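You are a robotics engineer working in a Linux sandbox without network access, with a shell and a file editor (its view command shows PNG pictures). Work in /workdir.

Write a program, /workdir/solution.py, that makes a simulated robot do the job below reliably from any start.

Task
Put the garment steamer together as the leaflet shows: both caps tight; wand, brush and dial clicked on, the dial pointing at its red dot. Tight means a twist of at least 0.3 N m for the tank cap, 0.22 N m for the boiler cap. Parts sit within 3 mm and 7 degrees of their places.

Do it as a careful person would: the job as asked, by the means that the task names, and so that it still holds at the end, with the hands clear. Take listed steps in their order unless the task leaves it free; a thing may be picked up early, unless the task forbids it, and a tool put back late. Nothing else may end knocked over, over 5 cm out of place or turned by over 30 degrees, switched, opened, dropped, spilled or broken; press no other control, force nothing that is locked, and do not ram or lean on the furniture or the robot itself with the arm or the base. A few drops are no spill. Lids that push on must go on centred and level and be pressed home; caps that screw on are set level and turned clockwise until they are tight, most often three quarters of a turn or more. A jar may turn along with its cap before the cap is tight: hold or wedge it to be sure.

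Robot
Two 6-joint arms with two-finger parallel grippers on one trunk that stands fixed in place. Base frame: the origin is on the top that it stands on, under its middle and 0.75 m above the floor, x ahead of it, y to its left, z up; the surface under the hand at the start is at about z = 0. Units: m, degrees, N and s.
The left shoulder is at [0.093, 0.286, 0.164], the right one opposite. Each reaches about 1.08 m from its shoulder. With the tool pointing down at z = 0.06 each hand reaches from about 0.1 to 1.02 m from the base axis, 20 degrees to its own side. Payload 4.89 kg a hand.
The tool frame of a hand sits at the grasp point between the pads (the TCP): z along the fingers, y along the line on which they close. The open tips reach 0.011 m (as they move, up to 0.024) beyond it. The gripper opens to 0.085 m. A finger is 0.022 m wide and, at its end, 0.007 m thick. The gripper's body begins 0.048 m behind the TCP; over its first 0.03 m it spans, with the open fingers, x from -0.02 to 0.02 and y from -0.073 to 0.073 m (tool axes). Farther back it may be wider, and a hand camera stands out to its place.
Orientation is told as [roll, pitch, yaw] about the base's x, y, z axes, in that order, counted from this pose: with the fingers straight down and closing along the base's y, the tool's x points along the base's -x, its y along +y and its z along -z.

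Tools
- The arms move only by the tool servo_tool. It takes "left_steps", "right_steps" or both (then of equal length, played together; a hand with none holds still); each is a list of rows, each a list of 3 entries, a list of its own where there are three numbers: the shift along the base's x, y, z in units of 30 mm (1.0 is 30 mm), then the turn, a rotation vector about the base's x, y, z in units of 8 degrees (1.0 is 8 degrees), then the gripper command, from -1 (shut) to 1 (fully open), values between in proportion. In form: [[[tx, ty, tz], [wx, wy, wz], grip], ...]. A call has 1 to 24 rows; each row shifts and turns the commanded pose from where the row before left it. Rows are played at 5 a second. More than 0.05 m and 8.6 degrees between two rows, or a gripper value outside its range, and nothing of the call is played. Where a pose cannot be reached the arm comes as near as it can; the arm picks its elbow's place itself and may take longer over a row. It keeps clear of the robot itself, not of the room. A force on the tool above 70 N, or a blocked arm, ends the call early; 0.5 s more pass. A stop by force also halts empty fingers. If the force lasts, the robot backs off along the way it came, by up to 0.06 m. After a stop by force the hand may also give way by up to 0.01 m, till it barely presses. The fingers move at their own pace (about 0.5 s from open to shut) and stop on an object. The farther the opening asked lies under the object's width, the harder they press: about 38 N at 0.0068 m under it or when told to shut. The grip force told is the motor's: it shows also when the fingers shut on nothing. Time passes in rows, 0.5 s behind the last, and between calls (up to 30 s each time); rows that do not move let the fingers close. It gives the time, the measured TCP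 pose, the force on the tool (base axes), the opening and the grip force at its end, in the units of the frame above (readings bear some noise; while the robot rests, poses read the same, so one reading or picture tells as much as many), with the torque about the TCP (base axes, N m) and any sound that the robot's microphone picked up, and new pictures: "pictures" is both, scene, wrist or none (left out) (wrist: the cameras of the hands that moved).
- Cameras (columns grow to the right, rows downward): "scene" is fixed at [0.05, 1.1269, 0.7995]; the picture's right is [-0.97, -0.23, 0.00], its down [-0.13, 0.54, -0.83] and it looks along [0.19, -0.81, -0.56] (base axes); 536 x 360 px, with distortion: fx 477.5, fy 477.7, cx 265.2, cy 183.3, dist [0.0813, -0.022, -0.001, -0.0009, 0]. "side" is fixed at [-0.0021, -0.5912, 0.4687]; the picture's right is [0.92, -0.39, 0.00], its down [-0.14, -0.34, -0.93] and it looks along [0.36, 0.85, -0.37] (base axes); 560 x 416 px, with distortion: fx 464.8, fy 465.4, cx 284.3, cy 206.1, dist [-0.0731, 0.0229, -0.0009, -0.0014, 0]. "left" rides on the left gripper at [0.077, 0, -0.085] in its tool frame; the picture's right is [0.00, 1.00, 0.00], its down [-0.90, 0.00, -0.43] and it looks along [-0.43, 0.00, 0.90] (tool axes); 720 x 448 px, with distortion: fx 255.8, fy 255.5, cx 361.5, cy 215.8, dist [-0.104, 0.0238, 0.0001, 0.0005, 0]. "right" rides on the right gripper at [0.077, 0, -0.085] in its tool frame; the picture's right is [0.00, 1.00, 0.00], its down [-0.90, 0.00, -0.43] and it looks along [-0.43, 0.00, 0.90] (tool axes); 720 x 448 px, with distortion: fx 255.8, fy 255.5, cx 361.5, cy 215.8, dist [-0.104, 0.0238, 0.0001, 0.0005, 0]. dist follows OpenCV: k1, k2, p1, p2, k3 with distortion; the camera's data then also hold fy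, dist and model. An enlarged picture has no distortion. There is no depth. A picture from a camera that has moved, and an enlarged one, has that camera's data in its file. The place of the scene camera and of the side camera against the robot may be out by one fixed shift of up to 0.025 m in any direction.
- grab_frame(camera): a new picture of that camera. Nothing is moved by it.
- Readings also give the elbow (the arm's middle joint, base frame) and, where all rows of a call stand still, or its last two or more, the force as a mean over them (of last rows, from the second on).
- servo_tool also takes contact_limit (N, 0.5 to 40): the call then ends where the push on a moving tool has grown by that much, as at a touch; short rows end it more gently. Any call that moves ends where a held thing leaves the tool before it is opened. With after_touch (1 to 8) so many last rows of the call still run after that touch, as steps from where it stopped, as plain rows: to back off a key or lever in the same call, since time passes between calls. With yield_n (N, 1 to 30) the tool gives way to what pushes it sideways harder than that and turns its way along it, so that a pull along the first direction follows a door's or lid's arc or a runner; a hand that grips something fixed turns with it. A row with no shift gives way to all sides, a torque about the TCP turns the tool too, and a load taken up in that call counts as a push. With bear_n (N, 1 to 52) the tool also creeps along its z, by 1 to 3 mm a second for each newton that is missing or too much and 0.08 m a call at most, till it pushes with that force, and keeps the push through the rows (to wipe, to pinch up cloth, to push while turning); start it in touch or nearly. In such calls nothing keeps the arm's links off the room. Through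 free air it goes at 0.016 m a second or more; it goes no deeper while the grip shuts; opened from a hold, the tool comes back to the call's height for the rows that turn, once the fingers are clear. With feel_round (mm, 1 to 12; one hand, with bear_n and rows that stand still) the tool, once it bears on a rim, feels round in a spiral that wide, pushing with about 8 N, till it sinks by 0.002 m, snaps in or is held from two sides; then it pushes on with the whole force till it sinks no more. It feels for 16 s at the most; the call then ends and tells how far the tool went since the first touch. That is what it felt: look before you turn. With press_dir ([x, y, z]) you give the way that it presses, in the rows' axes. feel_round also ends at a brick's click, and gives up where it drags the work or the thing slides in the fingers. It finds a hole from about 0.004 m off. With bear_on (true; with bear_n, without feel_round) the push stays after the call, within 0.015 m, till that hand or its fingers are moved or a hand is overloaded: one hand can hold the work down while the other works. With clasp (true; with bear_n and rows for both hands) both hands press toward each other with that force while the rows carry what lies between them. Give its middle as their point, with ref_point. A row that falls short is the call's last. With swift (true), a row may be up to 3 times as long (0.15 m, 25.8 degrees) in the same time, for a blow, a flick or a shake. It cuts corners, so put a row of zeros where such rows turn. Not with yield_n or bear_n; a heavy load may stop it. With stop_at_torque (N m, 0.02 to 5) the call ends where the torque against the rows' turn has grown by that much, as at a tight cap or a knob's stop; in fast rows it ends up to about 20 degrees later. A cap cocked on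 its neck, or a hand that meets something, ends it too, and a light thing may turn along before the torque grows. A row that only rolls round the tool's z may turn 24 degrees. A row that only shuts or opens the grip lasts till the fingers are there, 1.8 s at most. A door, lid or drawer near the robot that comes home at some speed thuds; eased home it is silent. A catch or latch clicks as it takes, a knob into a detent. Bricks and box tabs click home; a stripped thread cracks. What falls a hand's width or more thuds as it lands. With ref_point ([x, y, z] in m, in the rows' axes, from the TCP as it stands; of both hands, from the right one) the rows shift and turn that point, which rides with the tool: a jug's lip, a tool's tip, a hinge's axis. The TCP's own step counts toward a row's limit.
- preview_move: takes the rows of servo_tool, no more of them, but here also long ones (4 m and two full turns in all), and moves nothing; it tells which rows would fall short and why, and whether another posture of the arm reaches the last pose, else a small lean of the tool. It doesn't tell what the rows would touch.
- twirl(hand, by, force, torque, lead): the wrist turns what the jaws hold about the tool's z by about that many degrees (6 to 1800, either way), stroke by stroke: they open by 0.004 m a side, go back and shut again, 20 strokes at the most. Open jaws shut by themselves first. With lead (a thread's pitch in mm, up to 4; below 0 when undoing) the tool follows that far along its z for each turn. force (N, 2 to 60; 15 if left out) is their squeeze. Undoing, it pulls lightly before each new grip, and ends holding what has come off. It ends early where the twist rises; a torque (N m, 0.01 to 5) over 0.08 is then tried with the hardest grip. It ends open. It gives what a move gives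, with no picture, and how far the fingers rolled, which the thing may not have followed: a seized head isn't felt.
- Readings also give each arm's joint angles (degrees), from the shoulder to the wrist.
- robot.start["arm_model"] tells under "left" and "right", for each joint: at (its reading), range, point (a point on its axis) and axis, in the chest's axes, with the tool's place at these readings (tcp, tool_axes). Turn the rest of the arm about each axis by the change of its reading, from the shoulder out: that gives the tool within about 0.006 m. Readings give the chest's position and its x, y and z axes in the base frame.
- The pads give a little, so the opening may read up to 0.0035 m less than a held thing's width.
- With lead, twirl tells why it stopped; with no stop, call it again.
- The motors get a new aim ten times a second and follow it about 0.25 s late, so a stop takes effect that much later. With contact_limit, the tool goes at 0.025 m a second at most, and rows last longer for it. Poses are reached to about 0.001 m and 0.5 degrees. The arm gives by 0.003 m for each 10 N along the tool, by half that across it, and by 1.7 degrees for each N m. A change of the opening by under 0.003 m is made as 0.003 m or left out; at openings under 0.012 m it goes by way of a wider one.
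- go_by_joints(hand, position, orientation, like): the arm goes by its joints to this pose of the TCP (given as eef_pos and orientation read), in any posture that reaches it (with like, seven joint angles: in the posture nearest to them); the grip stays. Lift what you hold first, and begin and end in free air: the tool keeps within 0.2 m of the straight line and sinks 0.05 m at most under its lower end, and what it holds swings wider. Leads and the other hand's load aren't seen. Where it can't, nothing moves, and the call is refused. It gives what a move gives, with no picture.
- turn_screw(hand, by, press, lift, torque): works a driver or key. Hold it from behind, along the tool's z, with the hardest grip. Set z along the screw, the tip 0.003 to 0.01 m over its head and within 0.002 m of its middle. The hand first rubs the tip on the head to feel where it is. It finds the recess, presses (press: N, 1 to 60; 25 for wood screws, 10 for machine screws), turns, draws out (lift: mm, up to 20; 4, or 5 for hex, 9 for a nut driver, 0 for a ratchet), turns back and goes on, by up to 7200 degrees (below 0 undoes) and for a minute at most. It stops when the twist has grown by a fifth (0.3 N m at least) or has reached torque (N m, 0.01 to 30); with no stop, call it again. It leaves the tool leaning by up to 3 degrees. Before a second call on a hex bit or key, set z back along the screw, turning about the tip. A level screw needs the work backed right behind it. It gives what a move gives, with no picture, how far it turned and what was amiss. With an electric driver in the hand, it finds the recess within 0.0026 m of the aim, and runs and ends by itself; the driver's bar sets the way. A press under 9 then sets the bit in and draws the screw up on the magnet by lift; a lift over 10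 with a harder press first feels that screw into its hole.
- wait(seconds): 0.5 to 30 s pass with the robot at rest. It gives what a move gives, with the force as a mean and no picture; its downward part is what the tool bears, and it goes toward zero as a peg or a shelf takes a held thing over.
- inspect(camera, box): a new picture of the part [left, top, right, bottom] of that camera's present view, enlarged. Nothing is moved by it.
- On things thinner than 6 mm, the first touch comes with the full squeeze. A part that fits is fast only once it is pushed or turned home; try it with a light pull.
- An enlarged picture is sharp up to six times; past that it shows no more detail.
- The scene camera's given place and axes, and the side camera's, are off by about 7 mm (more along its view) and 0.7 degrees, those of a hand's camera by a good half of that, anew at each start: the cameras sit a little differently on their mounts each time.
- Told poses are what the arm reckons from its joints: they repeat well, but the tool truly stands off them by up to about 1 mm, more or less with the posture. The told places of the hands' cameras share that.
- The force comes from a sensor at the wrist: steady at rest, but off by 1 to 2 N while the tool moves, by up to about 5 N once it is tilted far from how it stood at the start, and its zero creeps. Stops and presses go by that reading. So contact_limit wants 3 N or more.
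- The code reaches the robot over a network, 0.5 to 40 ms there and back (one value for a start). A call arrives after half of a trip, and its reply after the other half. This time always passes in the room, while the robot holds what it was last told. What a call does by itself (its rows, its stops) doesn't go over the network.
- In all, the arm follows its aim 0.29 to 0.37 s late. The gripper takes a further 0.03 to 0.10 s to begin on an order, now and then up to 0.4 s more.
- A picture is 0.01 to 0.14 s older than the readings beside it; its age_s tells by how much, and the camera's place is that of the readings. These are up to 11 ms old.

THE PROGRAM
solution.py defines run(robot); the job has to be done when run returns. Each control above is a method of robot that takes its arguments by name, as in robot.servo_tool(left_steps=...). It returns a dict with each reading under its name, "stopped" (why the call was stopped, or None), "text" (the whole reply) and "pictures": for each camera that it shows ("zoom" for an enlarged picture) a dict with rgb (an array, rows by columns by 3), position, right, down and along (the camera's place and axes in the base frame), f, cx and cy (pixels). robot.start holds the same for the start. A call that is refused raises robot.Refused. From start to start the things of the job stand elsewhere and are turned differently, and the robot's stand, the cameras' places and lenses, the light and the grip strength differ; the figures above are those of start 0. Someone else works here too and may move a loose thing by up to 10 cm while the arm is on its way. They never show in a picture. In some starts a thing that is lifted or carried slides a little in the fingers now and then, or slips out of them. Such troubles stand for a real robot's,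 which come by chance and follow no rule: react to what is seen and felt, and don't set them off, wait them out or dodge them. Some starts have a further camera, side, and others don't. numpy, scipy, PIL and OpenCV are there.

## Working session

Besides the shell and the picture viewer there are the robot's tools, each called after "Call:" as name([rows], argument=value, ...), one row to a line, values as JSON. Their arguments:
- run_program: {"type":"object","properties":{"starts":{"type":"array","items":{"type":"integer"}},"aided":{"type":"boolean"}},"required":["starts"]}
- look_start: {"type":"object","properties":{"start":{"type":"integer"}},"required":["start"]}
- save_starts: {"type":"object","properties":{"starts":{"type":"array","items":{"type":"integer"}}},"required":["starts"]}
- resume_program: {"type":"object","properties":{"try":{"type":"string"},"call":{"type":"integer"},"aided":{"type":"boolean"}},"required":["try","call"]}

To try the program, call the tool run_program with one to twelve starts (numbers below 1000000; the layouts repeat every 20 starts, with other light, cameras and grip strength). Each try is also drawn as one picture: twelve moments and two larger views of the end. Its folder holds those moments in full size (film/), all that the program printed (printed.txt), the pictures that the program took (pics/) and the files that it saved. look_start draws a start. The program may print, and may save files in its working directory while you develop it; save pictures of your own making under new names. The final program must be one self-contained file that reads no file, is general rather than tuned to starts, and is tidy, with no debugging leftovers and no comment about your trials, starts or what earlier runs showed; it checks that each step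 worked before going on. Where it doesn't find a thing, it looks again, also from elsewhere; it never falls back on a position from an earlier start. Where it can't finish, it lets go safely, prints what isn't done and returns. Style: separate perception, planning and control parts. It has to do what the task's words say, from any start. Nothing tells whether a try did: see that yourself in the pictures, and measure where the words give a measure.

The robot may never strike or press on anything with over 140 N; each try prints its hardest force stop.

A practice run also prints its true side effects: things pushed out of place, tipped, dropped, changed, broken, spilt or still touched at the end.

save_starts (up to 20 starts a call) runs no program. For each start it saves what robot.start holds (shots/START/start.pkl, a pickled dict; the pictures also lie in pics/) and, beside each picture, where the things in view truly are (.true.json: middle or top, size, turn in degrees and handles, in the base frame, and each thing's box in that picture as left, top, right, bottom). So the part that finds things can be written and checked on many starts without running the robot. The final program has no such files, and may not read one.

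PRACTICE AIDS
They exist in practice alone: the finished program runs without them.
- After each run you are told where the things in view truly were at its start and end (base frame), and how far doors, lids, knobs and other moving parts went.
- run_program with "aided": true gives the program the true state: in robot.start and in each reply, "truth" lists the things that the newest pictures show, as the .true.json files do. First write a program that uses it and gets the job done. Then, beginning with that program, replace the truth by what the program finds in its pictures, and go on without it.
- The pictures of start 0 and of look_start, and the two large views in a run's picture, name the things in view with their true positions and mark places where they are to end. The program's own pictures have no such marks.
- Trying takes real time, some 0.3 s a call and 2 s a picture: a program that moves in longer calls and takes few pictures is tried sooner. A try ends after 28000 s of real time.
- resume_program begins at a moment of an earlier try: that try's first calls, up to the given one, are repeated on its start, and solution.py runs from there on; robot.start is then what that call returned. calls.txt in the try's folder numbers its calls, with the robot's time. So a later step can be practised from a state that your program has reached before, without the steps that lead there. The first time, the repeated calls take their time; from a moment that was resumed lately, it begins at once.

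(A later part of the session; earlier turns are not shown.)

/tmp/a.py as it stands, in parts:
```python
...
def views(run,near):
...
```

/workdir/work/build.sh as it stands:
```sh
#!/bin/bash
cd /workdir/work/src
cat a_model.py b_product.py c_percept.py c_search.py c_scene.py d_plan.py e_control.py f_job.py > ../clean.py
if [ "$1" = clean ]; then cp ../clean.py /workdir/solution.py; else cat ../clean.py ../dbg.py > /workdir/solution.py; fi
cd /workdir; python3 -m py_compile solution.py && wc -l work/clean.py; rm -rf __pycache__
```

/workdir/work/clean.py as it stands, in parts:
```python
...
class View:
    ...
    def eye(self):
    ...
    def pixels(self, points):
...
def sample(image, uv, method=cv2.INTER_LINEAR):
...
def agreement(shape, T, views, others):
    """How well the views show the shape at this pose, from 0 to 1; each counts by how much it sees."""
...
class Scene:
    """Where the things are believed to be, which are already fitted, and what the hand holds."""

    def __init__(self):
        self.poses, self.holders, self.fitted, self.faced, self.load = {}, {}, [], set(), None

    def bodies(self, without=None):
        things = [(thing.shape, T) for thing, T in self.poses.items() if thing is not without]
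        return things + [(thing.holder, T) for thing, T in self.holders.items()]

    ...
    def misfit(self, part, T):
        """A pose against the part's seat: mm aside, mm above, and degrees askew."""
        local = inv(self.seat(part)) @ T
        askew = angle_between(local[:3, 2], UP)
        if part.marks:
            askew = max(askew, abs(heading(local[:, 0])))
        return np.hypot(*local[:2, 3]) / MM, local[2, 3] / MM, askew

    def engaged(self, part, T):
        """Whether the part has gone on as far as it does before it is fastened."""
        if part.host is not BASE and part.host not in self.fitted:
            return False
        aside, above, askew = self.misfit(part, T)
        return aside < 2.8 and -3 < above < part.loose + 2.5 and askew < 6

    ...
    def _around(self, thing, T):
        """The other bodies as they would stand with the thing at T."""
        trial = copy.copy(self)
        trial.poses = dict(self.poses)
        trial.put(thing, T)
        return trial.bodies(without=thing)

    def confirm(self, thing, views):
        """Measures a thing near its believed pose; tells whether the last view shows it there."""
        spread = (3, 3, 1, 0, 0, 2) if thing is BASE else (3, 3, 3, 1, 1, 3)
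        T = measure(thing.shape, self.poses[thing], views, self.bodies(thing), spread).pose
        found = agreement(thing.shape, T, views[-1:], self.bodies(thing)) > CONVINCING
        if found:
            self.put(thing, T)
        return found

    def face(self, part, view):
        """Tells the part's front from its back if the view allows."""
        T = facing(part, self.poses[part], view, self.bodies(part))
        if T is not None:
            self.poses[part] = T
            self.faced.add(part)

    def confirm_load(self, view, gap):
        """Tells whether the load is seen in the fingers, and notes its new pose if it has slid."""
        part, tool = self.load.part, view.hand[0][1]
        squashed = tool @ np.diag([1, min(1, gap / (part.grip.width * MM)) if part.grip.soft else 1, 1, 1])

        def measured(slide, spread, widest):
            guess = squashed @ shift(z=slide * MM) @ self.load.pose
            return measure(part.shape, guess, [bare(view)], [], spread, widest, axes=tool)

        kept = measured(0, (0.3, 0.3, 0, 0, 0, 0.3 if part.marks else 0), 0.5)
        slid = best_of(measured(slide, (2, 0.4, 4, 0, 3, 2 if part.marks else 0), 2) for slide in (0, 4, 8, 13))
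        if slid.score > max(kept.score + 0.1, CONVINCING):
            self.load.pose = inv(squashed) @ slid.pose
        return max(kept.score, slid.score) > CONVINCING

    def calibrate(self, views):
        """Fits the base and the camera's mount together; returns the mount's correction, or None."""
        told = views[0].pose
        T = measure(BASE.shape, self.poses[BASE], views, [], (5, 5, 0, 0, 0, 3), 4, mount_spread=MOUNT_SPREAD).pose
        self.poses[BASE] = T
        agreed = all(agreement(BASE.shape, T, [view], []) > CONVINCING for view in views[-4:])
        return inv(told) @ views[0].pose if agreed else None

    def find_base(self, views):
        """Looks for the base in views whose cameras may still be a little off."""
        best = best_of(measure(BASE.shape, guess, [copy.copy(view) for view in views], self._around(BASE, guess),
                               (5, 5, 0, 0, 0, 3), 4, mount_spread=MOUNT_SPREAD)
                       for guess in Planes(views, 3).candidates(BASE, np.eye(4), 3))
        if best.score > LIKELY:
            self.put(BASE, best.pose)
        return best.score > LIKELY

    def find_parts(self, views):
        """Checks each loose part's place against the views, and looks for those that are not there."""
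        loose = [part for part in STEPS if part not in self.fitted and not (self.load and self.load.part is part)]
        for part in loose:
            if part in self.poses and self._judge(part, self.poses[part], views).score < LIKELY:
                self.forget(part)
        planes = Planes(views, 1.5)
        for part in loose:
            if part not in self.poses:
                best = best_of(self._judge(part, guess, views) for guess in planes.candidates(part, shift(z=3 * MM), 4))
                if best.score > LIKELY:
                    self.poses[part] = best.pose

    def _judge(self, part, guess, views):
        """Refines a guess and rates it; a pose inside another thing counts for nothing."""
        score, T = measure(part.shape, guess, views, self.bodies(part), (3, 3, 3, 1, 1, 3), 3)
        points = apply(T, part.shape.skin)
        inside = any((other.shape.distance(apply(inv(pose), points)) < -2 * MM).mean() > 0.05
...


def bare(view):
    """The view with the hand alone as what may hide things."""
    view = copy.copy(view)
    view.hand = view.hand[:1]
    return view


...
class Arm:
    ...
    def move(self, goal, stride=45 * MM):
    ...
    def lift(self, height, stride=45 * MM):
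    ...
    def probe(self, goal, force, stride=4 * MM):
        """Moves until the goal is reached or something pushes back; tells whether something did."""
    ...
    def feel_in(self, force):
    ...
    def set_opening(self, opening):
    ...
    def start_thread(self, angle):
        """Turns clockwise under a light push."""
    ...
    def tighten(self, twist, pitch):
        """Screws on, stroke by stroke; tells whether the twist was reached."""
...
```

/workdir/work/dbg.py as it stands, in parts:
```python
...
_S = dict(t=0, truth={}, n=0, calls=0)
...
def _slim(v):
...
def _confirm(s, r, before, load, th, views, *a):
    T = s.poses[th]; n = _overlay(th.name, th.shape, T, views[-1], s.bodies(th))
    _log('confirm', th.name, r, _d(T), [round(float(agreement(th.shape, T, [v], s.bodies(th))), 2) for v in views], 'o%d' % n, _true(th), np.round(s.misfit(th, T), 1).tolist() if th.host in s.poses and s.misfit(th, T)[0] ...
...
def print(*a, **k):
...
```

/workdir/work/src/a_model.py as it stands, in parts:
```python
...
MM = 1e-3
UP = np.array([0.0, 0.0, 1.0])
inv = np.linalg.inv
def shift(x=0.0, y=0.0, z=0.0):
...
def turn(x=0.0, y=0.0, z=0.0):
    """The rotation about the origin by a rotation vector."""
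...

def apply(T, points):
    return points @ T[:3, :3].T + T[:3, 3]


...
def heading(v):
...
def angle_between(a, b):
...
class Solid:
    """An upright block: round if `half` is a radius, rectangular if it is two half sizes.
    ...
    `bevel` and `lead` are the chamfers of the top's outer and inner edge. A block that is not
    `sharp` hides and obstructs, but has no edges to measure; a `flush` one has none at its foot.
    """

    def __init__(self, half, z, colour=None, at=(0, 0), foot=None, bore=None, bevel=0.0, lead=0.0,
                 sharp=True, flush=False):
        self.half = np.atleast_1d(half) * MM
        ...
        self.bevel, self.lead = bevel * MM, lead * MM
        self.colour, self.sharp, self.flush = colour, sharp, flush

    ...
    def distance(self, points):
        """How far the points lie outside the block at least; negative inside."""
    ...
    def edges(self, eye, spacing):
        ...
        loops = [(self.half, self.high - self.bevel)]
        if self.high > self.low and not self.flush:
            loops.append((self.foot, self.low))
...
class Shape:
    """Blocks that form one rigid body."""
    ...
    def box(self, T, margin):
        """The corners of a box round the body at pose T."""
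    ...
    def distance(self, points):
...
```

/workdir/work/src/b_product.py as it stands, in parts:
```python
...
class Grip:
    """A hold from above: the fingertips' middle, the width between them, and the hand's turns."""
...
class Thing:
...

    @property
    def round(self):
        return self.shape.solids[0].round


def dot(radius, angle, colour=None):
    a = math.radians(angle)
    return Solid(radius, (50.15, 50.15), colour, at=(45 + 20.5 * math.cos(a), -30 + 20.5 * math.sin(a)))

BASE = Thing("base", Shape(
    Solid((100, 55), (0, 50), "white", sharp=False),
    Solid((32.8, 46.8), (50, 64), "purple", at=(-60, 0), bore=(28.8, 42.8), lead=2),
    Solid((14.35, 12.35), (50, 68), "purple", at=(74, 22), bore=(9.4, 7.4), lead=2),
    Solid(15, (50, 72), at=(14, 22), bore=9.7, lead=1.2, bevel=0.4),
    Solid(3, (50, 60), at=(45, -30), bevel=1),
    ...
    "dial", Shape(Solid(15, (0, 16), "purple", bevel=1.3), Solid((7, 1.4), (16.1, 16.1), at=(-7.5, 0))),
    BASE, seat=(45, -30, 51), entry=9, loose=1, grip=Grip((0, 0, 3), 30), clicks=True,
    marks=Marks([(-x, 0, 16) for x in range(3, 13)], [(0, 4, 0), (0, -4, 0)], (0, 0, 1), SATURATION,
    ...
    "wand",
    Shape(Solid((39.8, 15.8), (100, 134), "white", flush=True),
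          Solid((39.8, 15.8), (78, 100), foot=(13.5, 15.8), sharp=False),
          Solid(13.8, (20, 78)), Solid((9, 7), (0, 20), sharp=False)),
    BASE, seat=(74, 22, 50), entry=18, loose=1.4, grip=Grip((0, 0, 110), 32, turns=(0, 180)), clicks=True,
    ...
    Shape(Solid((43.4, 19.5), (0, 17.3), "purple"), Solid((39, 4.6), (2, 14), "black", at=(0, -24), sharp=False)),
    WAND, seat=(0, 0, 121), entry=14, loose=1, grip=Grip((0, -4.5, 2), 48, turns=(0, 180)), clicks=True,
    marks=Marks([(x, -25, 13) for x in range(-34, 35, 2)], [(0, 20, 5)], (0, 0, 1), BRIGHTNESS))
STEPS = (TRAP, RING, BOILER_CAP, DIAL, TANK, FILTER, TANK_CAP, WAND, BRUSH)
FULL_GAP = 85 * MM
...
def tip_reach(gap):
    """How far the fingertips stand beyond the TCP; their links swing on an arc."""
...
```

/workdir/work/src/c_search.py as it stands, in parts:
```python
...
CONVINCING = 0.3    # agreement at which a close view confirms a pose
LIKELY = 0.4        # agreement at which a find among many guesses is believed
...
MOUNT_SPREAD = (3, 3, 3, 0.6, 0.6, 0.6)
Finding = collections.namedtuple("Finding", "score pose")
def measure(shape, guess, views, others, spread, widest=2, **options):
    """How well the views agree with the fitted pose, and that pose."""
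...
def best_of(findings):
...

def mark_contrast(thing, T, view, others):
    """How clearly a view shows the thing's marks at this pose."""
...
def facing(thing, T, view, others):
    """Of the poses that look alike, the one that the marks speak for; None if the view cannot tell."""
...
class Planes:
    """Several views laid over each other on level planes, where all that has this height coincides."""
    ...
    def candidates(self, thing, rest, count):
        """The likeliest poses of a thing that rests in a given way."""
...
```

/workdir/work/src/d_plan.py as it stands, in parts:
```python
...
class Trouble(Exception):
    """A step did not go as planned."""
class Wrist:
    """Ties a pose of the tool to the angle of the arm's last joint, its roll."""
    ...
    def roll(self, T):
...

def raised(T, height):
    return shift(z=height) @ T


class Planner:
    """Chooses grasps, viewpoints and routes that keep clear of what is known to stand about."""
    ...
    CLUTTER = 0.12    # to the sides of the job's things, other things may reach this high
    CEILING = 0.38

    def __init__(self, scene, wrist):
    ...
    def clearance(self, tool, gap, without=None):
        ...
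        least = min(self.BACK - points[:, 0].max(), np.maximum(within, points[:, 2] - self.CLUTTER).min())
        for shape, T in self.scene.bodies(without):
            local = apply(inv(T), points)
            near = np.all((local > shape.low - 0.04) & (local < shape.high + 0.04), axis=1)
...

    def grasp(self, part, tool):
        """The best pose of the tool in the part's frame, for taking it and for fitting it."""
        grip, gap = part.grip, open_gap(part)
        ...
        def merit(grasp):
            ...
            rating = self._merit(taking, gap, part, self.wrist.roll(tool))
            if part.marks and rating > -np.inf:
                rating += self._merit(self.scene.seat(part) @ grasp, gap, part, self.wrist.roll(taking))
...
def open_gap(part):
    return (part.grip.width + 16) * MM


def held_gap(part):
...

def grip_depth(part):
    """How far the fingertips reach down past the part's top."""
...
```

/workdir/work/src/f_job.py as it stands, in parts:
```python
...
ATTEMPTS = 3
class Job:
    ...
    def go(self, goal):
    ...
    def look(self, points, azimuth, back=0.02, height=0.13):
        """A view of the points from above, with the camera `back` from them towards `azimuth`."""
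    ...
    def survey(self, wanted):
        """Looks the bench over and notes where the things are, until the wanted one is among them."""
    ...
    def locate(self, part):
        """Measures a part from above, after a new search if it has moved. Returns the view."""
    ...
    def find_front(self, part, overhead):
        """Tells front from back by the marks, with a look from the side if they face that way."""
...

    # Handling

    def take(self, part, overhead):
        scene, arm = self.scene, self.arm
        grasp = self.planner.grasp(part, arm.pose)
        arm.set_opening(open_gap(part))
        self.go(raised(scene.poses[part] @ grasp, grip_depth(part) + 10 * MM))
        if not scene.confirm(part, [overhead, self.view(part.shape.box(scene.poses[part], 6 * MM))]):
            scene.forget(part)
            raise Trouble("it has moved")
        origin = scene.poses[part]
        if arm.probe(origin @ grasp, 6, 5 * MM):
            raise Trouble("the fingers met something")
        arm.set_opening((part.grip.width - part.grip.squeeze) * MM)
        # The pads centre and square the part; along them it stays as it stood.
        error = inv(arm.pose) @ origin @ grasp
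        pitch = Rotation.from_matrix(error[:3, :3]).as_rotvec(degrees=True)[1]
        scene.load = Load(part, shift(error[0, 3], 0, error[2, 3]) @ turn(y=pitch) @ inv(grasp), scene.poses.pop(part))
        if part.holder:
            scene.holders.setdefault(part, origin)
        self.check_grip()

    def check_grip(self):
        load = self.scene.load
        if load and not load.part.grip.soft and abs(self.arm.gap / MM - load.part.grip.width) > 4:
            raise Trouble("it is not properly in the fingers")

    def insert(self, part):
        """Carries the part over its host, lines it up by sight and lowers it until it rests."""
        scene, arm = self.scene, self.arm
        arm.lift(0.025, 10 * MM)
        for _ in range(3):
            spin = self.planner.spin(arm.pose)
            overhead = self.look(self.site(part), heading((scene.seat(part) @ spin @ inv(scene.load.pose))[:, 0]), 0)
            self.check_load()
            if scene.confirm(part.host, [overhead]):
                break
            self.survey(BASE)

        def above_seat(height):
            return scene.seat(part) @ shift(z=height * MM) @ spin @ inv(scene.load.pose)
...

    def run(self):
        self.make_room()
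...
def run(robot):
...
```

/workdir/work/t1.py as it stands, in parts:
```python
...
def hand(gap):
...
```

```bash
cd /workdir/work/src && cp -r ../src ../src_v1 && python3 - <<'EOF'
import re
def sub(f,a,b,n=1):
    s=open(f).read(); assert s.count(a)>=1,(f,a); open(f,'w').write(s.replace(a,b) if n==0 else s.replace(a,b,n))
sub('a_model.py','has no edges to measure; a `flush` one has none at its foot.','has no edges to measure.')
sub('a_model.py','''bevel=0.0, lead=0.0,
                 sharp=True, flush=False):''','''bevel=0.0, lead=0.0, sharp=True):''')
sub('a_model.py','self.colour, self.sharp, self.flush = colour, sharp, flush','self.colour, self.sharp = colour, sharp')
sub('a_model.py',' and not self.flush','')
sub('b_product.py','''    Shape(Solid((39.8, 15.8), (100, 134), "white", flush=True),
          Solid((39.8, 15.8), (78, 100), foot=(13.5, 15.8), sharp=False),
          Solid(13.8, (20, 78)), Solid((9, 7), (0, 20), sharp=False)),''','''    Shape(Solid((40, 15.8), (99, 133.3), "white"), Solid((40, 15.8), (78, 99), foot=(13.5, 15.8), sharp=False),
          Solid(14, (20, 78)), Solid((9, 7), (0, 20), sharp=False)),''')
sub('b_product.py','Grip((0, 0, 3), 30)','Grip((0, 0, 6), 30)')
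sub('b_product.py','Grip((0, -4.5, 2), 48','Grip((0, -4.5, 6), 48')
sub('b_product.py','''    @property
    def round(self):
        return self.shape.solids[0].round
''','''    @property
    def round(self):
        return self.shape.solids[0].round

    @property
    def on_host(self):
        return shift(*np.array(self.seat) * MM)
''')
sub('c_search.py','''def mark_contrast(''','''def plainer(plain, fancy):
    """The plain finding, unless the one with more freedom fits clearly better."""
    return fancy if fancy.score > max(plain.score + 0.1, CONVINCING) else plain


def unevenness(view, points):
    """How much the picture varies over the points; an edge among them makes it large."""
    return np.linalg.norm(sample(view.tones, view.pixels(points)).std(0))


def mark_contrast(''')
EOF
cat > c_scene.py <<'EOF'


@dataclass
class Load:
    """The part in the hand, and its pose in the tool frame."""
    part: Thing
    pose: np.ndarray


class Scene:
    """Where the things are believed to be, which are already fitted, and what the hand holds."""

    def __init__(self):
        self.poses, self.holders, self.fitted, self.faced, self.load = {}, {}, [], set(), None

    def bodies(self, without=None):
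        things = [(thing.shape, T) for thing, T in self.poses.items() if thing is not without]
        return things + [(thing.holder, T) for thing, T in self.holders.items()]

    def seat(self, part):
        return self.poses[part.host] @ part.on_host

    def put(self, thing, T):
        """Notes a thing's pose. The base and all that is fitted to it move as one."""
        if thing in self.fitted:
            return self.put(thing.host, T @ inv(thing.on_host))
        self.poses[thing] = T
        for part in self.fitted:
            self.poses[part] = self.seat(part)

    def forget(self, part):
        self.poses.pop(part, None)
        self.faced.discard(part)

    def misfit(self, part, T):
        """A pose against the part's seat: mm aside, mm above, and degrees askew."""
        local = inv(self.seat(part)) @ T
        askew = angle_between(local[:3, 2], UP)
        if part.marks:
            askew = max(askew, abs(heading(local[:, 0])))
        return np.hypot(*local[:2, 3]) / MM, local[2, 3] / MM, askew

    def engaged(self, part, T):
        """Whether the part has gone on as far as it does before it is fastened."""
        if part.host is not BASE and part.host not in self.fitted:
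            return False
        aside, above, askew = self.misfit(part, T)
        return aside < 2.8 and -3 < above < part.loose + 2.5 and askew < 6

    def seated(self, part):
        return self.engaged(part, self.poses[part]) and self.misfit(part, self.poses[part])[1] < 2.2

    def _around(self, thing, T):
        """The other bodies as they would stand with the thing at T."""
        trial = copy.copy(self)
        trial.poses = dict(self.poses)
        trial.put(thing, T)
        return trial.bodies(without=thing)

    def _settle(self, thing, guess, views, widest):
        """Refines a pose. What belongs to the base stays level; loose parts tilt only on good evidence."""
        fitting = functools.partial(measure, thing.shape, views=views, others=self.bodies(thing))
        if thing is BASE or thing in self.fitted:
            guess = raised(guess, -self.poses[BASE][2, 3])
            return plainer(fitting(guess, spread=(3, 3, 1, 0, 0, 2)), fitting(guess, spread=(6, 6, 1, 0, 0, 4), widest=4))
        return plainer(fitting(guess, spread=(3, 3, 3, 0, 0, 3), widest=widest),
                       fitting(guess, spread=(3, 3, 3, 4, 4, 3), widest=widest))

    def confirm(self, thing, views):
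        """Measures a thing near its believed pose; tells whether the last view shows it there."""
        T = self._settle(thing, self.poses[thing], views, 2).pose
        found = agreement(thing.shape, T, views[-1:], self._around(thing, T)) > CONVINCING
        if found:
            self.put(thing, T)
        return found

    def face(self, part, view):
        """Tells the part's front from its back if the view allows."""
        T = facing(part, self.poses[part], view, self.bodies(part))
        if T is not None:
            self.poses[part] = T
            self.faced.add(part)

    def confirm_load(self, view, gap):
        """Tells whether the load is seen in the fingers, and notes its new pose if it has slid."""
        part, tool = self.load.part, view.hand[0][1]
        squashed = tool @ np.diag([1, min(1, gap / (part.grip.width * MM)) if part.grip.soft else 1, 1, 1])

        def measured(slide, spread, widest):
            guess = squashed @ shift(z=slide * MM) @ self.load.pose
            return measure(part.shape, guess, [bare(view)], [], spread, widest, axes=tool)

        kept = measured(0, (0.3, 0.3, 0, 0, 0, 0.3 if part.marks else 0), 0.5)
        slid = best_of(measured(slide, (2, 0.4, 4, 0, 3, 2 if part.marks else 0), 2) for slide in (0, 4, 8, 13))
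        if plainer(kept, slid) is slid:
            self.load.pose = inv(squashed) @ slid.pose
        return max(kept.score, slid.score) > CONVINCING

    def calibrate(self, views):
        """Fits the base and the camera's mount together; returns the mount's correction, or None."""
        told = views[0].pose
        T = measure(BASE.shape, self.poses[BASE], views, [], (5, 5, 0, 0, 0, 3), 4, mount_spread=MOUNT_SPREAD).pose
        self.put(BASE, T)
        agreed = all(agreement(BASE.shape, T, [view], []) > CONVINCING for view in views[-4:])
        return inv(told) @ views[0].pose if agreed else None

    def find_base(self, views):
        """Looks for the base in views whose cameras may still be a little off."""
        best = best_of(measure(BASE.shape, guess, [copy.copy(view) for view in views], self._around(BASE, guess),
                               (5, 5, 0, 0, 0, 3), 4, mount_spread=MOUNT_SPREAD)
                       for guess in Planes(views, 3).candidates(BASE, np.eye(4), 3))
        if best.score > LIKELY:
            self.put(BASE, best.pose)
        return best.score > LIKELY

    def find_parts(self, views):
        """Checks each loose part's place against the views, and looks for those that are not there."""
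        loose = [part for part in STEPS if part not in self.fitted and not (self.load and self.load.part is part)]
        for part in loose:
            if part in self.poses and self._judge(part, self.poses[part], views).score < LIKELY:
                self.forget(part)
        planes = Planes(views, 1.5)
        for part in loose:
            if part not in self.poses:
                best = best_of(self._judge(part, guess, views) for guess in planes.candidates(part, shift(z=3 * MM), 4))
                if best.score > LIKELY:
                    self.poses[part] = best.pose

    def _judge(self, part, guess, views):
        """Refines a guess and rates it; a pose inside another thing counts for nothing."""
        score, T = self._settle(part, guess, views, 3)
        points = apply(T, part.shape.skin)
        inside = any((other.shape.distance(apply(inv(pose), points)) < -2 * MM).mean() > 0.05
                     for other, pose in self.poses.items() if other is not part)
        return Finding(0 if inside and not self.engaged(part, T) else score, T)


def bare(view):
    """The view with the hand alone as what may hide things."""
    view = copy.copy(view)
    view.hand = view.hand[:1]
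    return view
EOF
python3 - <<'EOF'
def sub(f,a,b,n=1):
    s=open(f).read(); assert s.count(a)>=1,(f,a); open(f,'w').write(s.replace(a,b) if n==0 else s.replace(a,b,n))
sub('d_plan.py','''def raised(T, height):
    return shift(z=height) @ T


''','')
sub('a_model.py','''def apply(T, points):''','''def raised(T, height):
    return shift(z=height) @ T


def apply(T, points):''')
sub('d_plan.py','''    CEILING = 0.38
''','''    RIM = 0.01        # the height of the trays' rims
    CEILING = 0.38
''')
sub('d_plan.py','''        for shape, T in self.scene.bodies(without):
            local''','''        if without is None:
            least = min(least, points[:, 2].min() - self.RIM)
        for shape, T in self.scene.bodies(without):
            local''')
sub('d_plan.py','''    def grasp(self, part, tool):
        """The best pose of the tool in the part's frame, for taking it and for fitting it."""''','''    def grasp(self, part, tool, doubt=None):
        """The best pose of the tool in the part's frame, for taking it and for fitting it.

        `doubt` rates the ground under fingertips that come down lower than a tray's rim.
        """''')
sub('d_plan.py','''            if part.marks and rating > -np.inf:''','''            if doubt and taking[2, 3] - reach < self.RIM - 2 * MM:
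                rating -= sum(doubt(apply(taking, footprint(part, side))) for side in (-1, 1))
            if part.marks and rating > -np.inf:''')
sub('d_plan.py','''    return (part.grip.width + 16) * MM
''','''    return (part.grip.width + 11) * MM
''')
sub('d_plan.py','''def grip_depth(part):''','''def footprint(part, side):
    """The points, in the tool frame, over which a fingertip comes down and closes."""
    across = side * np.linspace(part.grip.width / 2 * MM + 2 * MM, open_gap(part) / 2 + 11 * MM, 24)
    return np.array(list(itertools.product(np.linspace(-13, 13, 14) * MM, across, [tip_reach(held_gap(part))])))


def grip_depth(part):''')

s=open('f_job.py').read()
a=s.index('    # Handling'); 
s=s[:a]+'''    # Handling

    def take(self, part, overhead):
        scene, arm = self.scene, self.arm
        grasp = self.planner.grasp(part, arm.pose, functools.partial(unevenness, overhead))
        arm.set_opening(open_gap(part))
        self.go(raised(scene.poses[part] @ grasp, grip_depth(part) + 10 * MM))
        if not scene.confirm(part, [overhead, self.view(part.shape.box(scene.poses[part], 6 * MM))]):
            scene.forget(part)
            raise Trouble("it has moved")
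        origin = scene.poses[part]
        if arm.probe(origin @ grasp, 6, 5 * MM):
            raise Trouble("the fingers met something")
        arm.set_opening((part.grip.width - part.grip.squeeze) * MM)
        # The pads centre and square the part; along them it stays as it stood.
        error = inv(arm.pose) @ origin @ grasp
        pitch = Rotation.from_matrix(error[:3, :3]).as_rotvec(degrees=True)[1]
        scene.load = Load(part, shift(error[0, 3], 0, error[2, 3]) @ turn(y=pitch) @ inv(grasp))
        del scene.poses[part]
        if part.holder:
            scene.holders.setdefault(part, origin)
        arm.clicked = False
        self.check_grip()

    def drop_load(self, complaint):
        """Notes that the hand has lost its part."""
        self.scene.forget(self.scene.load.part)
        self.scene.load = None
        raise Trouble(complaint)

    def check_grip(self):
        load = self.scene.load
        if load and abs(self.arm.gap - held_gap(load.part)) > 4 * MM:
            self.drop_load("it is not properly in the fingers")

    def check_load(self):
        load = self.scene.load
        view = self.view(load.part.shape.box(raised(self.arm.pose, -6 * MM) @ load.pose, 8 * MM))
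        if not self.scene.confirm_load(view, self.arm.gap):
            self.drop_load("it is not seen in the fingers")

    def load_is_down(self):
        """Whether the held part has gone into its place as far as it does before it is fastened."""
        load = self.scene.load
        return self.arm.clicked or self.scene.misfit(load.part, self.arm.pose @ load.pose)[1] < load.part.loose + 2.5

    def site(self, part):
        """Points round the place where a part meets its host."""
        reach = part.shape.high[:2].max() + 20 * MM
        corners = np.array(list(itertools.product((-reach, reach), (-reach, reach), (part.entry * MM,))))
        return apply(self.scene.seat(part), corners)

    def insert(self, part):
        """Carries the part over its host, lines it up by sight and lowers it until it rests."""
        scene, arm = self.scene, self.arm
        if arm.probe(raised(arm.aim, 0.025), 10, 5 * MM):
            raise Trouble("it is caught on something")
        for _ in range(3):
            spin = self.planner.spin(arm.pose)
            overhead = self.look(self.site(part), heading((scene.seat(part) @ spin @ inv(scene.load.pose))[:, 0]), 0)
            self.check_load()
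            if scene.confirm(part.host, [overhead]):
                break
            self.survey(BASE)

        def above_seat(height):
            return scene.seat(part) @ shift(z=height * MM) @ spin @ inv(scene.load.pose)

        for _ in range(3):
            self.go(above_seat(part.entry + 10))
            self.check_load()
            if not scene.confirm(part.host, [overhead, self.view(self.site(part))]):
                raise Trouble(f"the {part.host.name} is not where it was")
            for height in (part.entry + 3, -4):
                if arm.probe(above_seat(height), 10 if part.clicks else 5, 3 * MM):
                    break
            if not self.load_is_down():
                arm.feel_in(12)
            way_out = max(above_seat(part.entry + 10)[2, 3] - arm.aim[2, 3], 0)
            if self.load_is_down() or arm.probe(raised(arm.aim, way_out), 8, 3 * MM):
                return
            overhead = self.view(self.site(part))
        raise Trouble("it does not go on")

    def fasten(self, part, fresh):
        """Screws or clicks the held part home and lets go; tells whether that was felt or heard."""
        arm, fast = self.arm, True
        if part.twist:
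            if fresh:
                arm.start_thread(min(300, Wrist.RANGE - arm.wrist.roll(arm.pose)))
            fast = arm.tighten(part.twist + 0.15, part.pitch)
        if part.clicks and not arm.clicked:
            arm.probe(raised(arm.aim, -14 * MM), 17, 2 * MM)
        self.release(self.scene.seat(part))
        if part.clicks and not arm.clicked:
            above = arm.aim
            arm.set_opening(0)
            arm.probe(raised(above, -25 * MM), 30, 2 * MM)
            arm.move(above, 10 * MM)
            arm.set_opening(open_gap(part))
        return fast and (arm.clicked or not part.clicks)

    def release(self, T):
        """Opens the fingers from the part, which is left at T, and draws the hand off upwards."""
        part, self.scene.load = self.scene.load.part, None
        self.scene.poses[part] = T
        self.arm.set_opening(open_gap(part))
        self.arm.lift(grip_depth(part) + 14 * MM, 15 * MM)

    def back_off(self):
        """Brings the hand into free air after trouble. A part that is caught is left where it is."""
        scene, arm = self.scene, self.arm
        if scene.load and arm.gap < held_gap(scene.load.part) - 4 * MM:
            scene.forget(scene.load.part)
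            scene.load = None
        if not scene.load:
            arm.set_opening(min(max(arm.opening, arm.gap + 10 * MM), FULL_GAP))
        if arm.probe(raised(arm.aim, 0.04), 10, 5 * MM) and scene.load:
            self.release(arm.pose @ scene.load.pose)

    # The steps of the leaflet

    def install(self, part):
        """Fits one part and checks it by sight; raises Trouble if this attempt fails."""
        scene, fresh = self.scene, True
        if not scene.load:
            overhead = self.locate(part)
            if part.marks:
                self.find_front(part, overhead)
            fresh = not scene.engaged(part, scene.poses[part])
            self.take(part, overhead)
        if fresh:
            self.insert(part)
        fastened = self.fasten(part, fresh)
        view = self.view(np.r_[self.site(part), part.shape.box(scene.poses[part], 10 * MM)])
        if scene.confirm(part.host, [view]):
            scene.poses[part] = scene.seat(part)
        if not scene.confirm(part, [view]):
            raise Trouble("it is not seen in its place")
        if not (fastened and scene.seated(part)):
            raise Trouble("it is not home")
        scene.fitted.append(part)

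    def persist(self, step, thing):
        for _ in range(ATTEMPTS):
            try:
                return step(thing)
            except Trouble as trouble:
                print(f"{thing.name}: {trouble}")
                self.back_off()
        raise Trouble(f"gave up on the {thing.name}")

'''+s[s.index('    def run(self):'):]
open('f_job.py','w').write(s)
sub('../dbg.py','''    T = s.poses[th]; n = _overlay''','''    _pk.dump(dict(views=[_slim(v) for v in views], poses={t.name: T for t, T in before.items()}, fitted=[t.name for t in s.fitted]), open('c%03d.pkl' % (_S['n'] + 1), 'wb'))
    T = s.poses[th]; n = _overlay''')
EOF
cd ..; ./build.sh; grep -h "twirl" /workdir/runs/018_start*/log.txt | cut -c1-420
```

```text
1321 work/clean.py
 204.9 #98     . twirl 0 {'hand': 'right', 'by': 1200, 'force': 25, 'torque': 0.37, 'lead': 2} [305.1, 123.9, 95.9] [-0.2, -0.2, 69.6] F [-0.4, 0.2, 0.3] Tz 0.0 gap 62.5 0.0 fingers rolled: 785.0 | strokes: 7 | stopped: the twist at the wrist rose to the torque asked for
 371.7 #200     . twirl 0 {'hand': 'right', 'by': 1200, 'force': 25, 'torque': 0.44999999999999996, 'lead': 3} [300.7, 46.9, 158.8] [-1.1, -1.0, 27.7] F [-0.3, 0.4, 0.3] Tz 0.0 gap 68.4 0.1 fingers rolled: 393.0 | strokes: 5 | stopped: the twist at the wrist rose to the torque asked for
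 206.4 #97     . twirl 0 {'hand': 'right', 'by': 1200, 'force': 25, 'torque': 0.37, 'lead': 2} [208.9, 34.8, 96.5] [-0.3, 0.1, 55.8] F [-0.3, 0.1, -0.5] Tz 0.0 gap 62.5 0.1 fingers rolled: 796.0 | strokes: 7 | stopped: the twist at the wrist rose to the torque asked for
 204.2 #99     . twirl 0 {'hand': 'right', 'by': 1200, 'force': 25, 'torque': 0.37, 'lead': 2} [187.8, -12.5, 96.1] [-0.3, 0.3, 46.2] F [0.3, 0.4, 0.1] Tz -0.02 gap 62.1 0.1 fingers rolled: 789.0 | strokes: 7 | stopped: the twist at the wrist rose to the torque asked for
 386.2 #202     . twirl 0 {'hand': 'right', 'by': 1200, 'force': 25, 'torque': 0.44999999999999996, 'lead': 3} [263.7, -3.3, 156.3] [-0.6, 0.4, 80.6] F [0.6, 0.2, -0.2] Tz -0.01 gap 68.0 0.1 fingers rolled: 422.0 | strokes: 5 | stopped: the twist at the wrist rose to the torque asked for
```

```bash
cd /workdir/work; python3 - <<'EOF'
s=open('src/f_job.py').read()
s=s.replace("""        self.scene.poses[part] = T
        self.arm.set_opening(open_gap(part))""","""        self.scene.poses[part] = T
        self.arm.set_opening(max(self.arm.opening, open_gap(part)))""")
open('src/f_job.py','w').write(s)
EOF
./build.sh
```

```text
1321 work/clean.py
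```

Call:
run_program(starts=[60,61,62,63,64,65,66,67,68,69,70,71], aided=true)

```text
start 60: the program ran to its end; ended at 461 s after 243 calls; force stops 0; side effects: none; picture: runs/021_start60/film.png
truly, at the start (base frame, m): steamer base middle [0.32, 0.087, 0.036], turned 159.0 degrees; limescale trap middle [0.245, 0.328, 0.032], turned -90.0 degrees; seal ring middle [0.219, -0.068, 0.008], turned -91.0 degrees; water tank middle [0.415, 0.3, 0.045], turned -90.0 degrees; filter cartridge middle [0.33, 0.326, 0.039], turned -90.0 degrees; boiler cap middle [0.287, -0.051, 0.022], turned 80.0 degrees; steam dial middle [0.211, 0.282, 0.012], turned -140.0 degrees; tank cap middle [0.285, 0.28, 0.02], turned -90.0 degrees; steam wand middle [0.427, -0.07, 0.072], turned -91.0 degrees; fabric brush middle [0.359, -0.069, 0.013], turned -91.0 degrees; steamer leaflet middle [0.69, 0.108, 0.3], turned -90.0 degrees; front flap middle [0.57, 0.533, 0.295], turned to 0.0 degrees (shut 0.0, open 90.0); front flap middle [0.575, 0.523, 0.379], turned to 0.0 degrees (shut 0.0, open 90.0); front flap middle [0.572, 0.537, 0.211], turned to 0.0 degrees (shut 0.0, open 90.0); dust flap middle [0.73, -0.003, 0.132], turned to 0.0 degrees (shut 0.0, open 60.0); front flap middle [0.569, 0.506, 0.462], turned to 0.0 degrees (shut 0.0, open 90.0)
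truly, at the end (base frame, m): steamer base middle [0.32, 0.084, 0.036], turned 156.0 degrees; limescale trap middle [0.297, 0.069, 0.06], turned -104.0 degrees; seal ring middle [0.298, 0.07, 0.054], turned -85.0 degrees; water tank middle [0.374, 0.06, 0.091], turned 157.0 degrees; filter cartridge middle [0.374, 0.061, 0.112], turned -106.0 degrees; boiler cap middle [0.298, 0.07, 0.075], turned 87.0 degrees; steam dial middle [0.291, 0.13, 0.059], turned 157.0 degrees; tank cap middle [0.374, 0.06, 0.137], turned 120.0 degrees; steam wand middle [0.243, 0.095, 0.118], turned 155.0 degrees; fabric brush middle [0.359, -0.069, 0.013], turned -91.0 degrees; wand tray middle [0.327, -0.069, 0.011], turned -91.0 degrees; front flap middle [0.579, 0.165, 0.127], turned to 0.0 degrees (shut 0.0, open 90.0); tank tray middle [0.325, 0.3, 0.012], turned -90.0 degrees
truly, parts that move: front flap turns from 0 (shut) to 90 (open) degrees: 0 at the start, 0 to 0 on the way, 0 at the end; front flap turns from 0 (shut) to 90 (open) degrees: 0 at the start, 0 to 0 on the way, 0 at the end; front flap turns from 0 (shut) to 90 (open) degrees: 0 at the start, 0 to 0 on the way, 0 at the end; dust flap turns from 0 (shut) to 60 (open) degrees: 0 at the start, 0 to 0 on the way, 0 at the end; front flap turns from 0 (shut) to 90 (open) degrees: 0 at the start, 0 to 0 on the way, 0 at the end; front flap turns from 0 (shut) to 90 (open) degrees: 0 at the start, 0 to 0 on the way, 0 at the end; front flap turns from 0 (shut) to 90 (open) degrees: 0 at the start, 0 to 0 on the way, 0 at the end; front flap turns from 0 (shut) to 90 (open) degrees: 0 at the start, 0 to 0 on the way, 0 at the end
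448s #236 brush: the brush cannot be reached
453s #238 brush: the brush cannot be reached
457s #240 brush: the brush cannot be reached
460s #242 Stopped: gave up on the brush
461s #243 Not done: brush

start 61: the program ran to its end; ended at 495 s after 263 calls; force stops 0; side effects: none; picture: runs/021_start61/film.png
truly, at the start (base frame, m): steamer base middle [0.322, 0.104, 0.036], turned 71.0 degrees; limescale trap middle [0.245, 0.328, 0.032], turned -90.0 degrees; seal ring middle [0.221, -0.084, 0.008], turned -92.0 degrees; water tank middle [0.415, 0.3, 0.045], turned -90.0 degrees; filter cartridge middle [0.33, 0.326, 0.039], turned -90.0 degrees; boiler cap middle [0.293, -0.086, 0.022], turned -92.0 degrees; steam dial middle [0.211, 0.282, 0.012], turned -140.0 degrees; tank cap middle [0.285, 0.28, 0.02], turned -90.0 degrees; steam wand middle [0.429, -0.09, 0.072], turned -92.0 degrees; fabric brush middle [0.361, -0.088, 0.013], turned -92.0 degrees; front flap middle [0.57, 0.533, 0.295], turned to 0.0 degrees (shut 0.0, open 90.0); front flap middle [0.572, 0.537, 0.211], turned to 0.0 degrees (shut 0.0, open 90.0); front flap middle [0.575, 0.523, 0.379], turned to 0.0 degrees (shut 0.0, open 90.0); steamer leaflet middle [0.69, 0.108, 0.3], turned -90.0 degrees; front flap middle [0.578, 0.54, 0.127], turned to 0.0 degrees (shut 0.0, open 90.0); front flap middle [0.569, 0.506, 0.462], turned to 0.0 degrees (shut 0.0, open 90.0)
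truly, at the end (base frame, m): steamer base middle [0.32, 0.103, 0.036], turned 70.0 degrees; limescale trap middle [0.304, 0.125, 0.06], turned -100.0 degrees; seal ring middle [0.304, 0.125, 0.054], turned -92.0 degrees; water tank middle [0.299, 0.047, 0.091], turned 71.0 degrees; filter cartridge middle [0.3, 0.047, 0.112], turned -98.0 degrees; boiler cap middle [0.304, 0.124, 0.075], turned -70.0 degrees; steam dial middle [0.363, 0.135, 0.059], turned 69.0 degrees; tank cap middle [0.299, 0.047, 0.137], turned 36.0 degrees; steam wand middle [0.325, 0.181, 0.118], turned 70.0 degrees; fabric brush middle [0.329, 0.179, 0.18], turned 70.0 degrees; front flap middle [0.579, 0.165, 0.127], turned to 0.0 degrees (shut 0.0, open 90.0); tank tray middle [0.325, 0.3, 0.012], turned -90.0 degrees; front flap middle [0.573, 0.166, 0.043], turned to 0.0 degrees (shut 0.0, open 90.0); steamer leaflet middle [0.69, 0.108, 0.3], turned -90.0 degrees; wand tray middle [0.329, -0.087, 0.011], turned -92.0 degrees; mailer box lid middle [0.728, 0.164, 0.166], turned to -0.0 degrees (shut 0.0, open 112.0)
truly, parts that move: front flap turns from 0 (shut) to 90 (open) degrees: 0 at the start, 0 to 0 on the way, 0 at the end; front flap turns from 0 (shut) to 90 (open) degrees: 0 at the start, 0 to 0 on the way, 0 at the end; front flap turns from 0 (shut) to 90 (open) degrees: 0 at the start, 0 to 0 on the way, 0 at the end; front flap turns from 0 (shut) to 90 (open) degrees: 0 at the start, 0 to 0 on the way, 0 at the end; front flap turns from 0 (shut) to 90 (open) degrees: 0 at the start, 0 to 0 on the way, 0 at the end; front flap turns from 0 (shut) to 90 (open) degrees: 0 at the start, 0 to 0 on the way, 0 at the end; front flap turns from 0 (shut) to 90 (open) degrees: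 0 at the start, 0 to 0 on the way, 0 at the end; front flap turns from 0 (shut) to 90 (open) degrees: 0 at the start, 0 to 0 on the way, 0 at the end
494s #263 The steamer is put together.

start 62: the program ran to its end; ended at 468 s after 256 calls; force stops 0; side effects: none; picture: runs/021_start62/film.png
truly, at the start (base frame, m): steamer base middle [0.294, 0.108, 0.036], turned -108.0 degrees; limescale trap middle [0.245, 0.328, 0.032], turned -90.0 degrees; seal ring middle [0.217, -0.1, 0.008], turned -90.0 degrees; water tank middle [0.415, 0.3, 0.045], turned -90.0 degrees; filter cartridge middle [0.33, 0.326, 0.039], turned -90.0 degrees; boiler cap middle [0.289, -0.1, 0.022], turned -90.0 degrees; steam dial middle [0.211, 0.282, 0.012], turned -140.0 degrees; tank cap middle [0.285, 0.28, 0.02], turned -90.0 degrees; steam wand middle [0.425, -0.1, 0.072], turned -90.0 degrees; fabric brush middle [0.357, -0.1, 0.013], turned -90.0 degrees; front flap middle [0.57, 0.533, 0.295], turned to 0.0 degrees (shut 0.0, open 90.0); front flap middle [0.572, 0.537, 0.211], turned to 0.0 degrees (shut 0.0, open 90.0); front flap middle [0.575, 0.523, 0.379], turned to 0.0 degrees (shut 0.0, open 90.0); front flap middle [0.578, 0.54, 0.127], turned to 0.0 degrees (shut 0.0, open 90.0); front flap middle [0.569, 0.506, 0.462], turned to 0.0 degrees (shut 0.0, open 90.0); mailer box middle [0.718, 0.534, 0.294], turned -90.0 degrees
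truly, at the end (base frame, m): steamer base middle [0.289, 0.108, 0.036], turned -115.0 degrees; limescale trap middle [0.303, 0.086, 0.06], turned -116.0 degrees; seal ring middle [0.303, 0.085, 0.054], turned -65.0 degrees; water tank middle [0.313, 0.163, 0.091], turned -114.0 degrees; filter cartridge middle [0.315, 0.163, 0.112], turned -103.0 degrees; boiler cap middle [0.303, 0.086, 0.075], turned -72.0 degrees; steam dial middle [0.242, 0.079, 0.059], turned -115.0 degrees; tank cap middle [0.313, 0.163, 0.137], turned -138.0 degrees; steam wand middle [0.278, 0.031, 0.118], turned -114.0 degrees; fabric brush middle [0.274, 0.033, 0.18], turned -115.0 degrees; wand tray middle [0.325, -0.1, 0.011], turned -90.0 degrees; front flap middle [0.579, 0.165, 0.127], turned to 0.0 degrees (shut 0.0, open 90.0); tank tray middle [0.325, 0.3, 0.012], turned -90.0 degrees; front flap middle [0.573, 0.166, 0.043], turned to 0.0 degrees (shut 0.0, open 90.0); steamer leaflet middle [0.69, 0.108, 0.3], turned -90.0 degrees; bagged grey top middle [0.279, -0.341, 0.033], turned -91.0 degrees
truly, parts that move: front flap turns from 0 (shut) to 90 (open) degrees: 0 at the start, 0 to 0 on the way, 0 at the end; front flap turns from 0 (shut) to 90 (open) degrees: 0 at the start, 0 to 0 on the way, 0 at the end; front flap turns from 0 (shut) to 90 (open) degrees: 0 at the start, 0 to 0 on the way, 0 at the end; front flap turns from 0 (shut) to 90 (open) degrees: 0 at the start, 0 to 0 on the way, 0 at the end; front flap turns from 0 (shut) to 90 (open) degrees: 0 at the start, 0 to 0 on the way, 0 at the end; front flap turns from 0 (shut) to 90 (open) degrees: 0 at the start, 0 to 0 on the way, 0 at the end; front flap turns from 0 (shut) to 90 (open) degrees: 0 at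 the start, 0 to 0 on the way, 0 at the end; front flap turns from 0 (shut) to 90 (open) degrees: 0 at the start, 0 to 0 on the way, 0 at the end
468s #256 The steamer is put together.

start 63: the program ran to its end; ended at 501 s after 262 calls; force stops 0; side effects: none; picture: runs/021_start63/film.png
truly, at the start (base frame, m): steamer base middle [0.204, 0.108, 0.036], turned 23.0 degrees; limescale trap middle [0.245, 0.328, 0.032], turned -90.0 degrees; seal ring middle [0.224, -0.094, 0.008], turned -176.0 degrees; water tank middle [0.415, 0.3, 0.045], turned -90.0 degrees; filter cartridge middle [0.33, 0.326, 0.039], turned -90.0 degrees; boiler cap middle [0.291, -0.053, 0.022], turned -17.0 degrees; steam dial middle [0.211, 0.282, 0.012], turned -140.0 degrees; tank cap middle [0.285, 0.28, 0.02], turned -90.0 degrees; steam wand middle [0.433, -0.088, 0.072], turned -94.0 degrees; fabric brush middle [0.364, -0.083, 0.013], turned -94.0 degrees; front flap middle [0.57, 0.533, 0.295], turned to 0.0 degrees (shut 0.0, open 90.0); front flap middle [0.575, 0.523, 0.379], turned to 0.0 degrees (shut 0.0, open 90.0); front flap middle [0.572, 0.537, 0.211], turned to 0.0 degrees (shut 0.0, open 90.0); front flap middle [0.569, 0.506, 0.462], turned to 0.0 degrees (shut 0.0, open 90.0); front flap middle [0.578, 0.54, 0.127], turned to 0.0 degrees (shut 0.0, open 90.0); front flap middle [0.569, 0.498, 0.546], turned to 0.0 degrees (shut 0.0, open 90.0)
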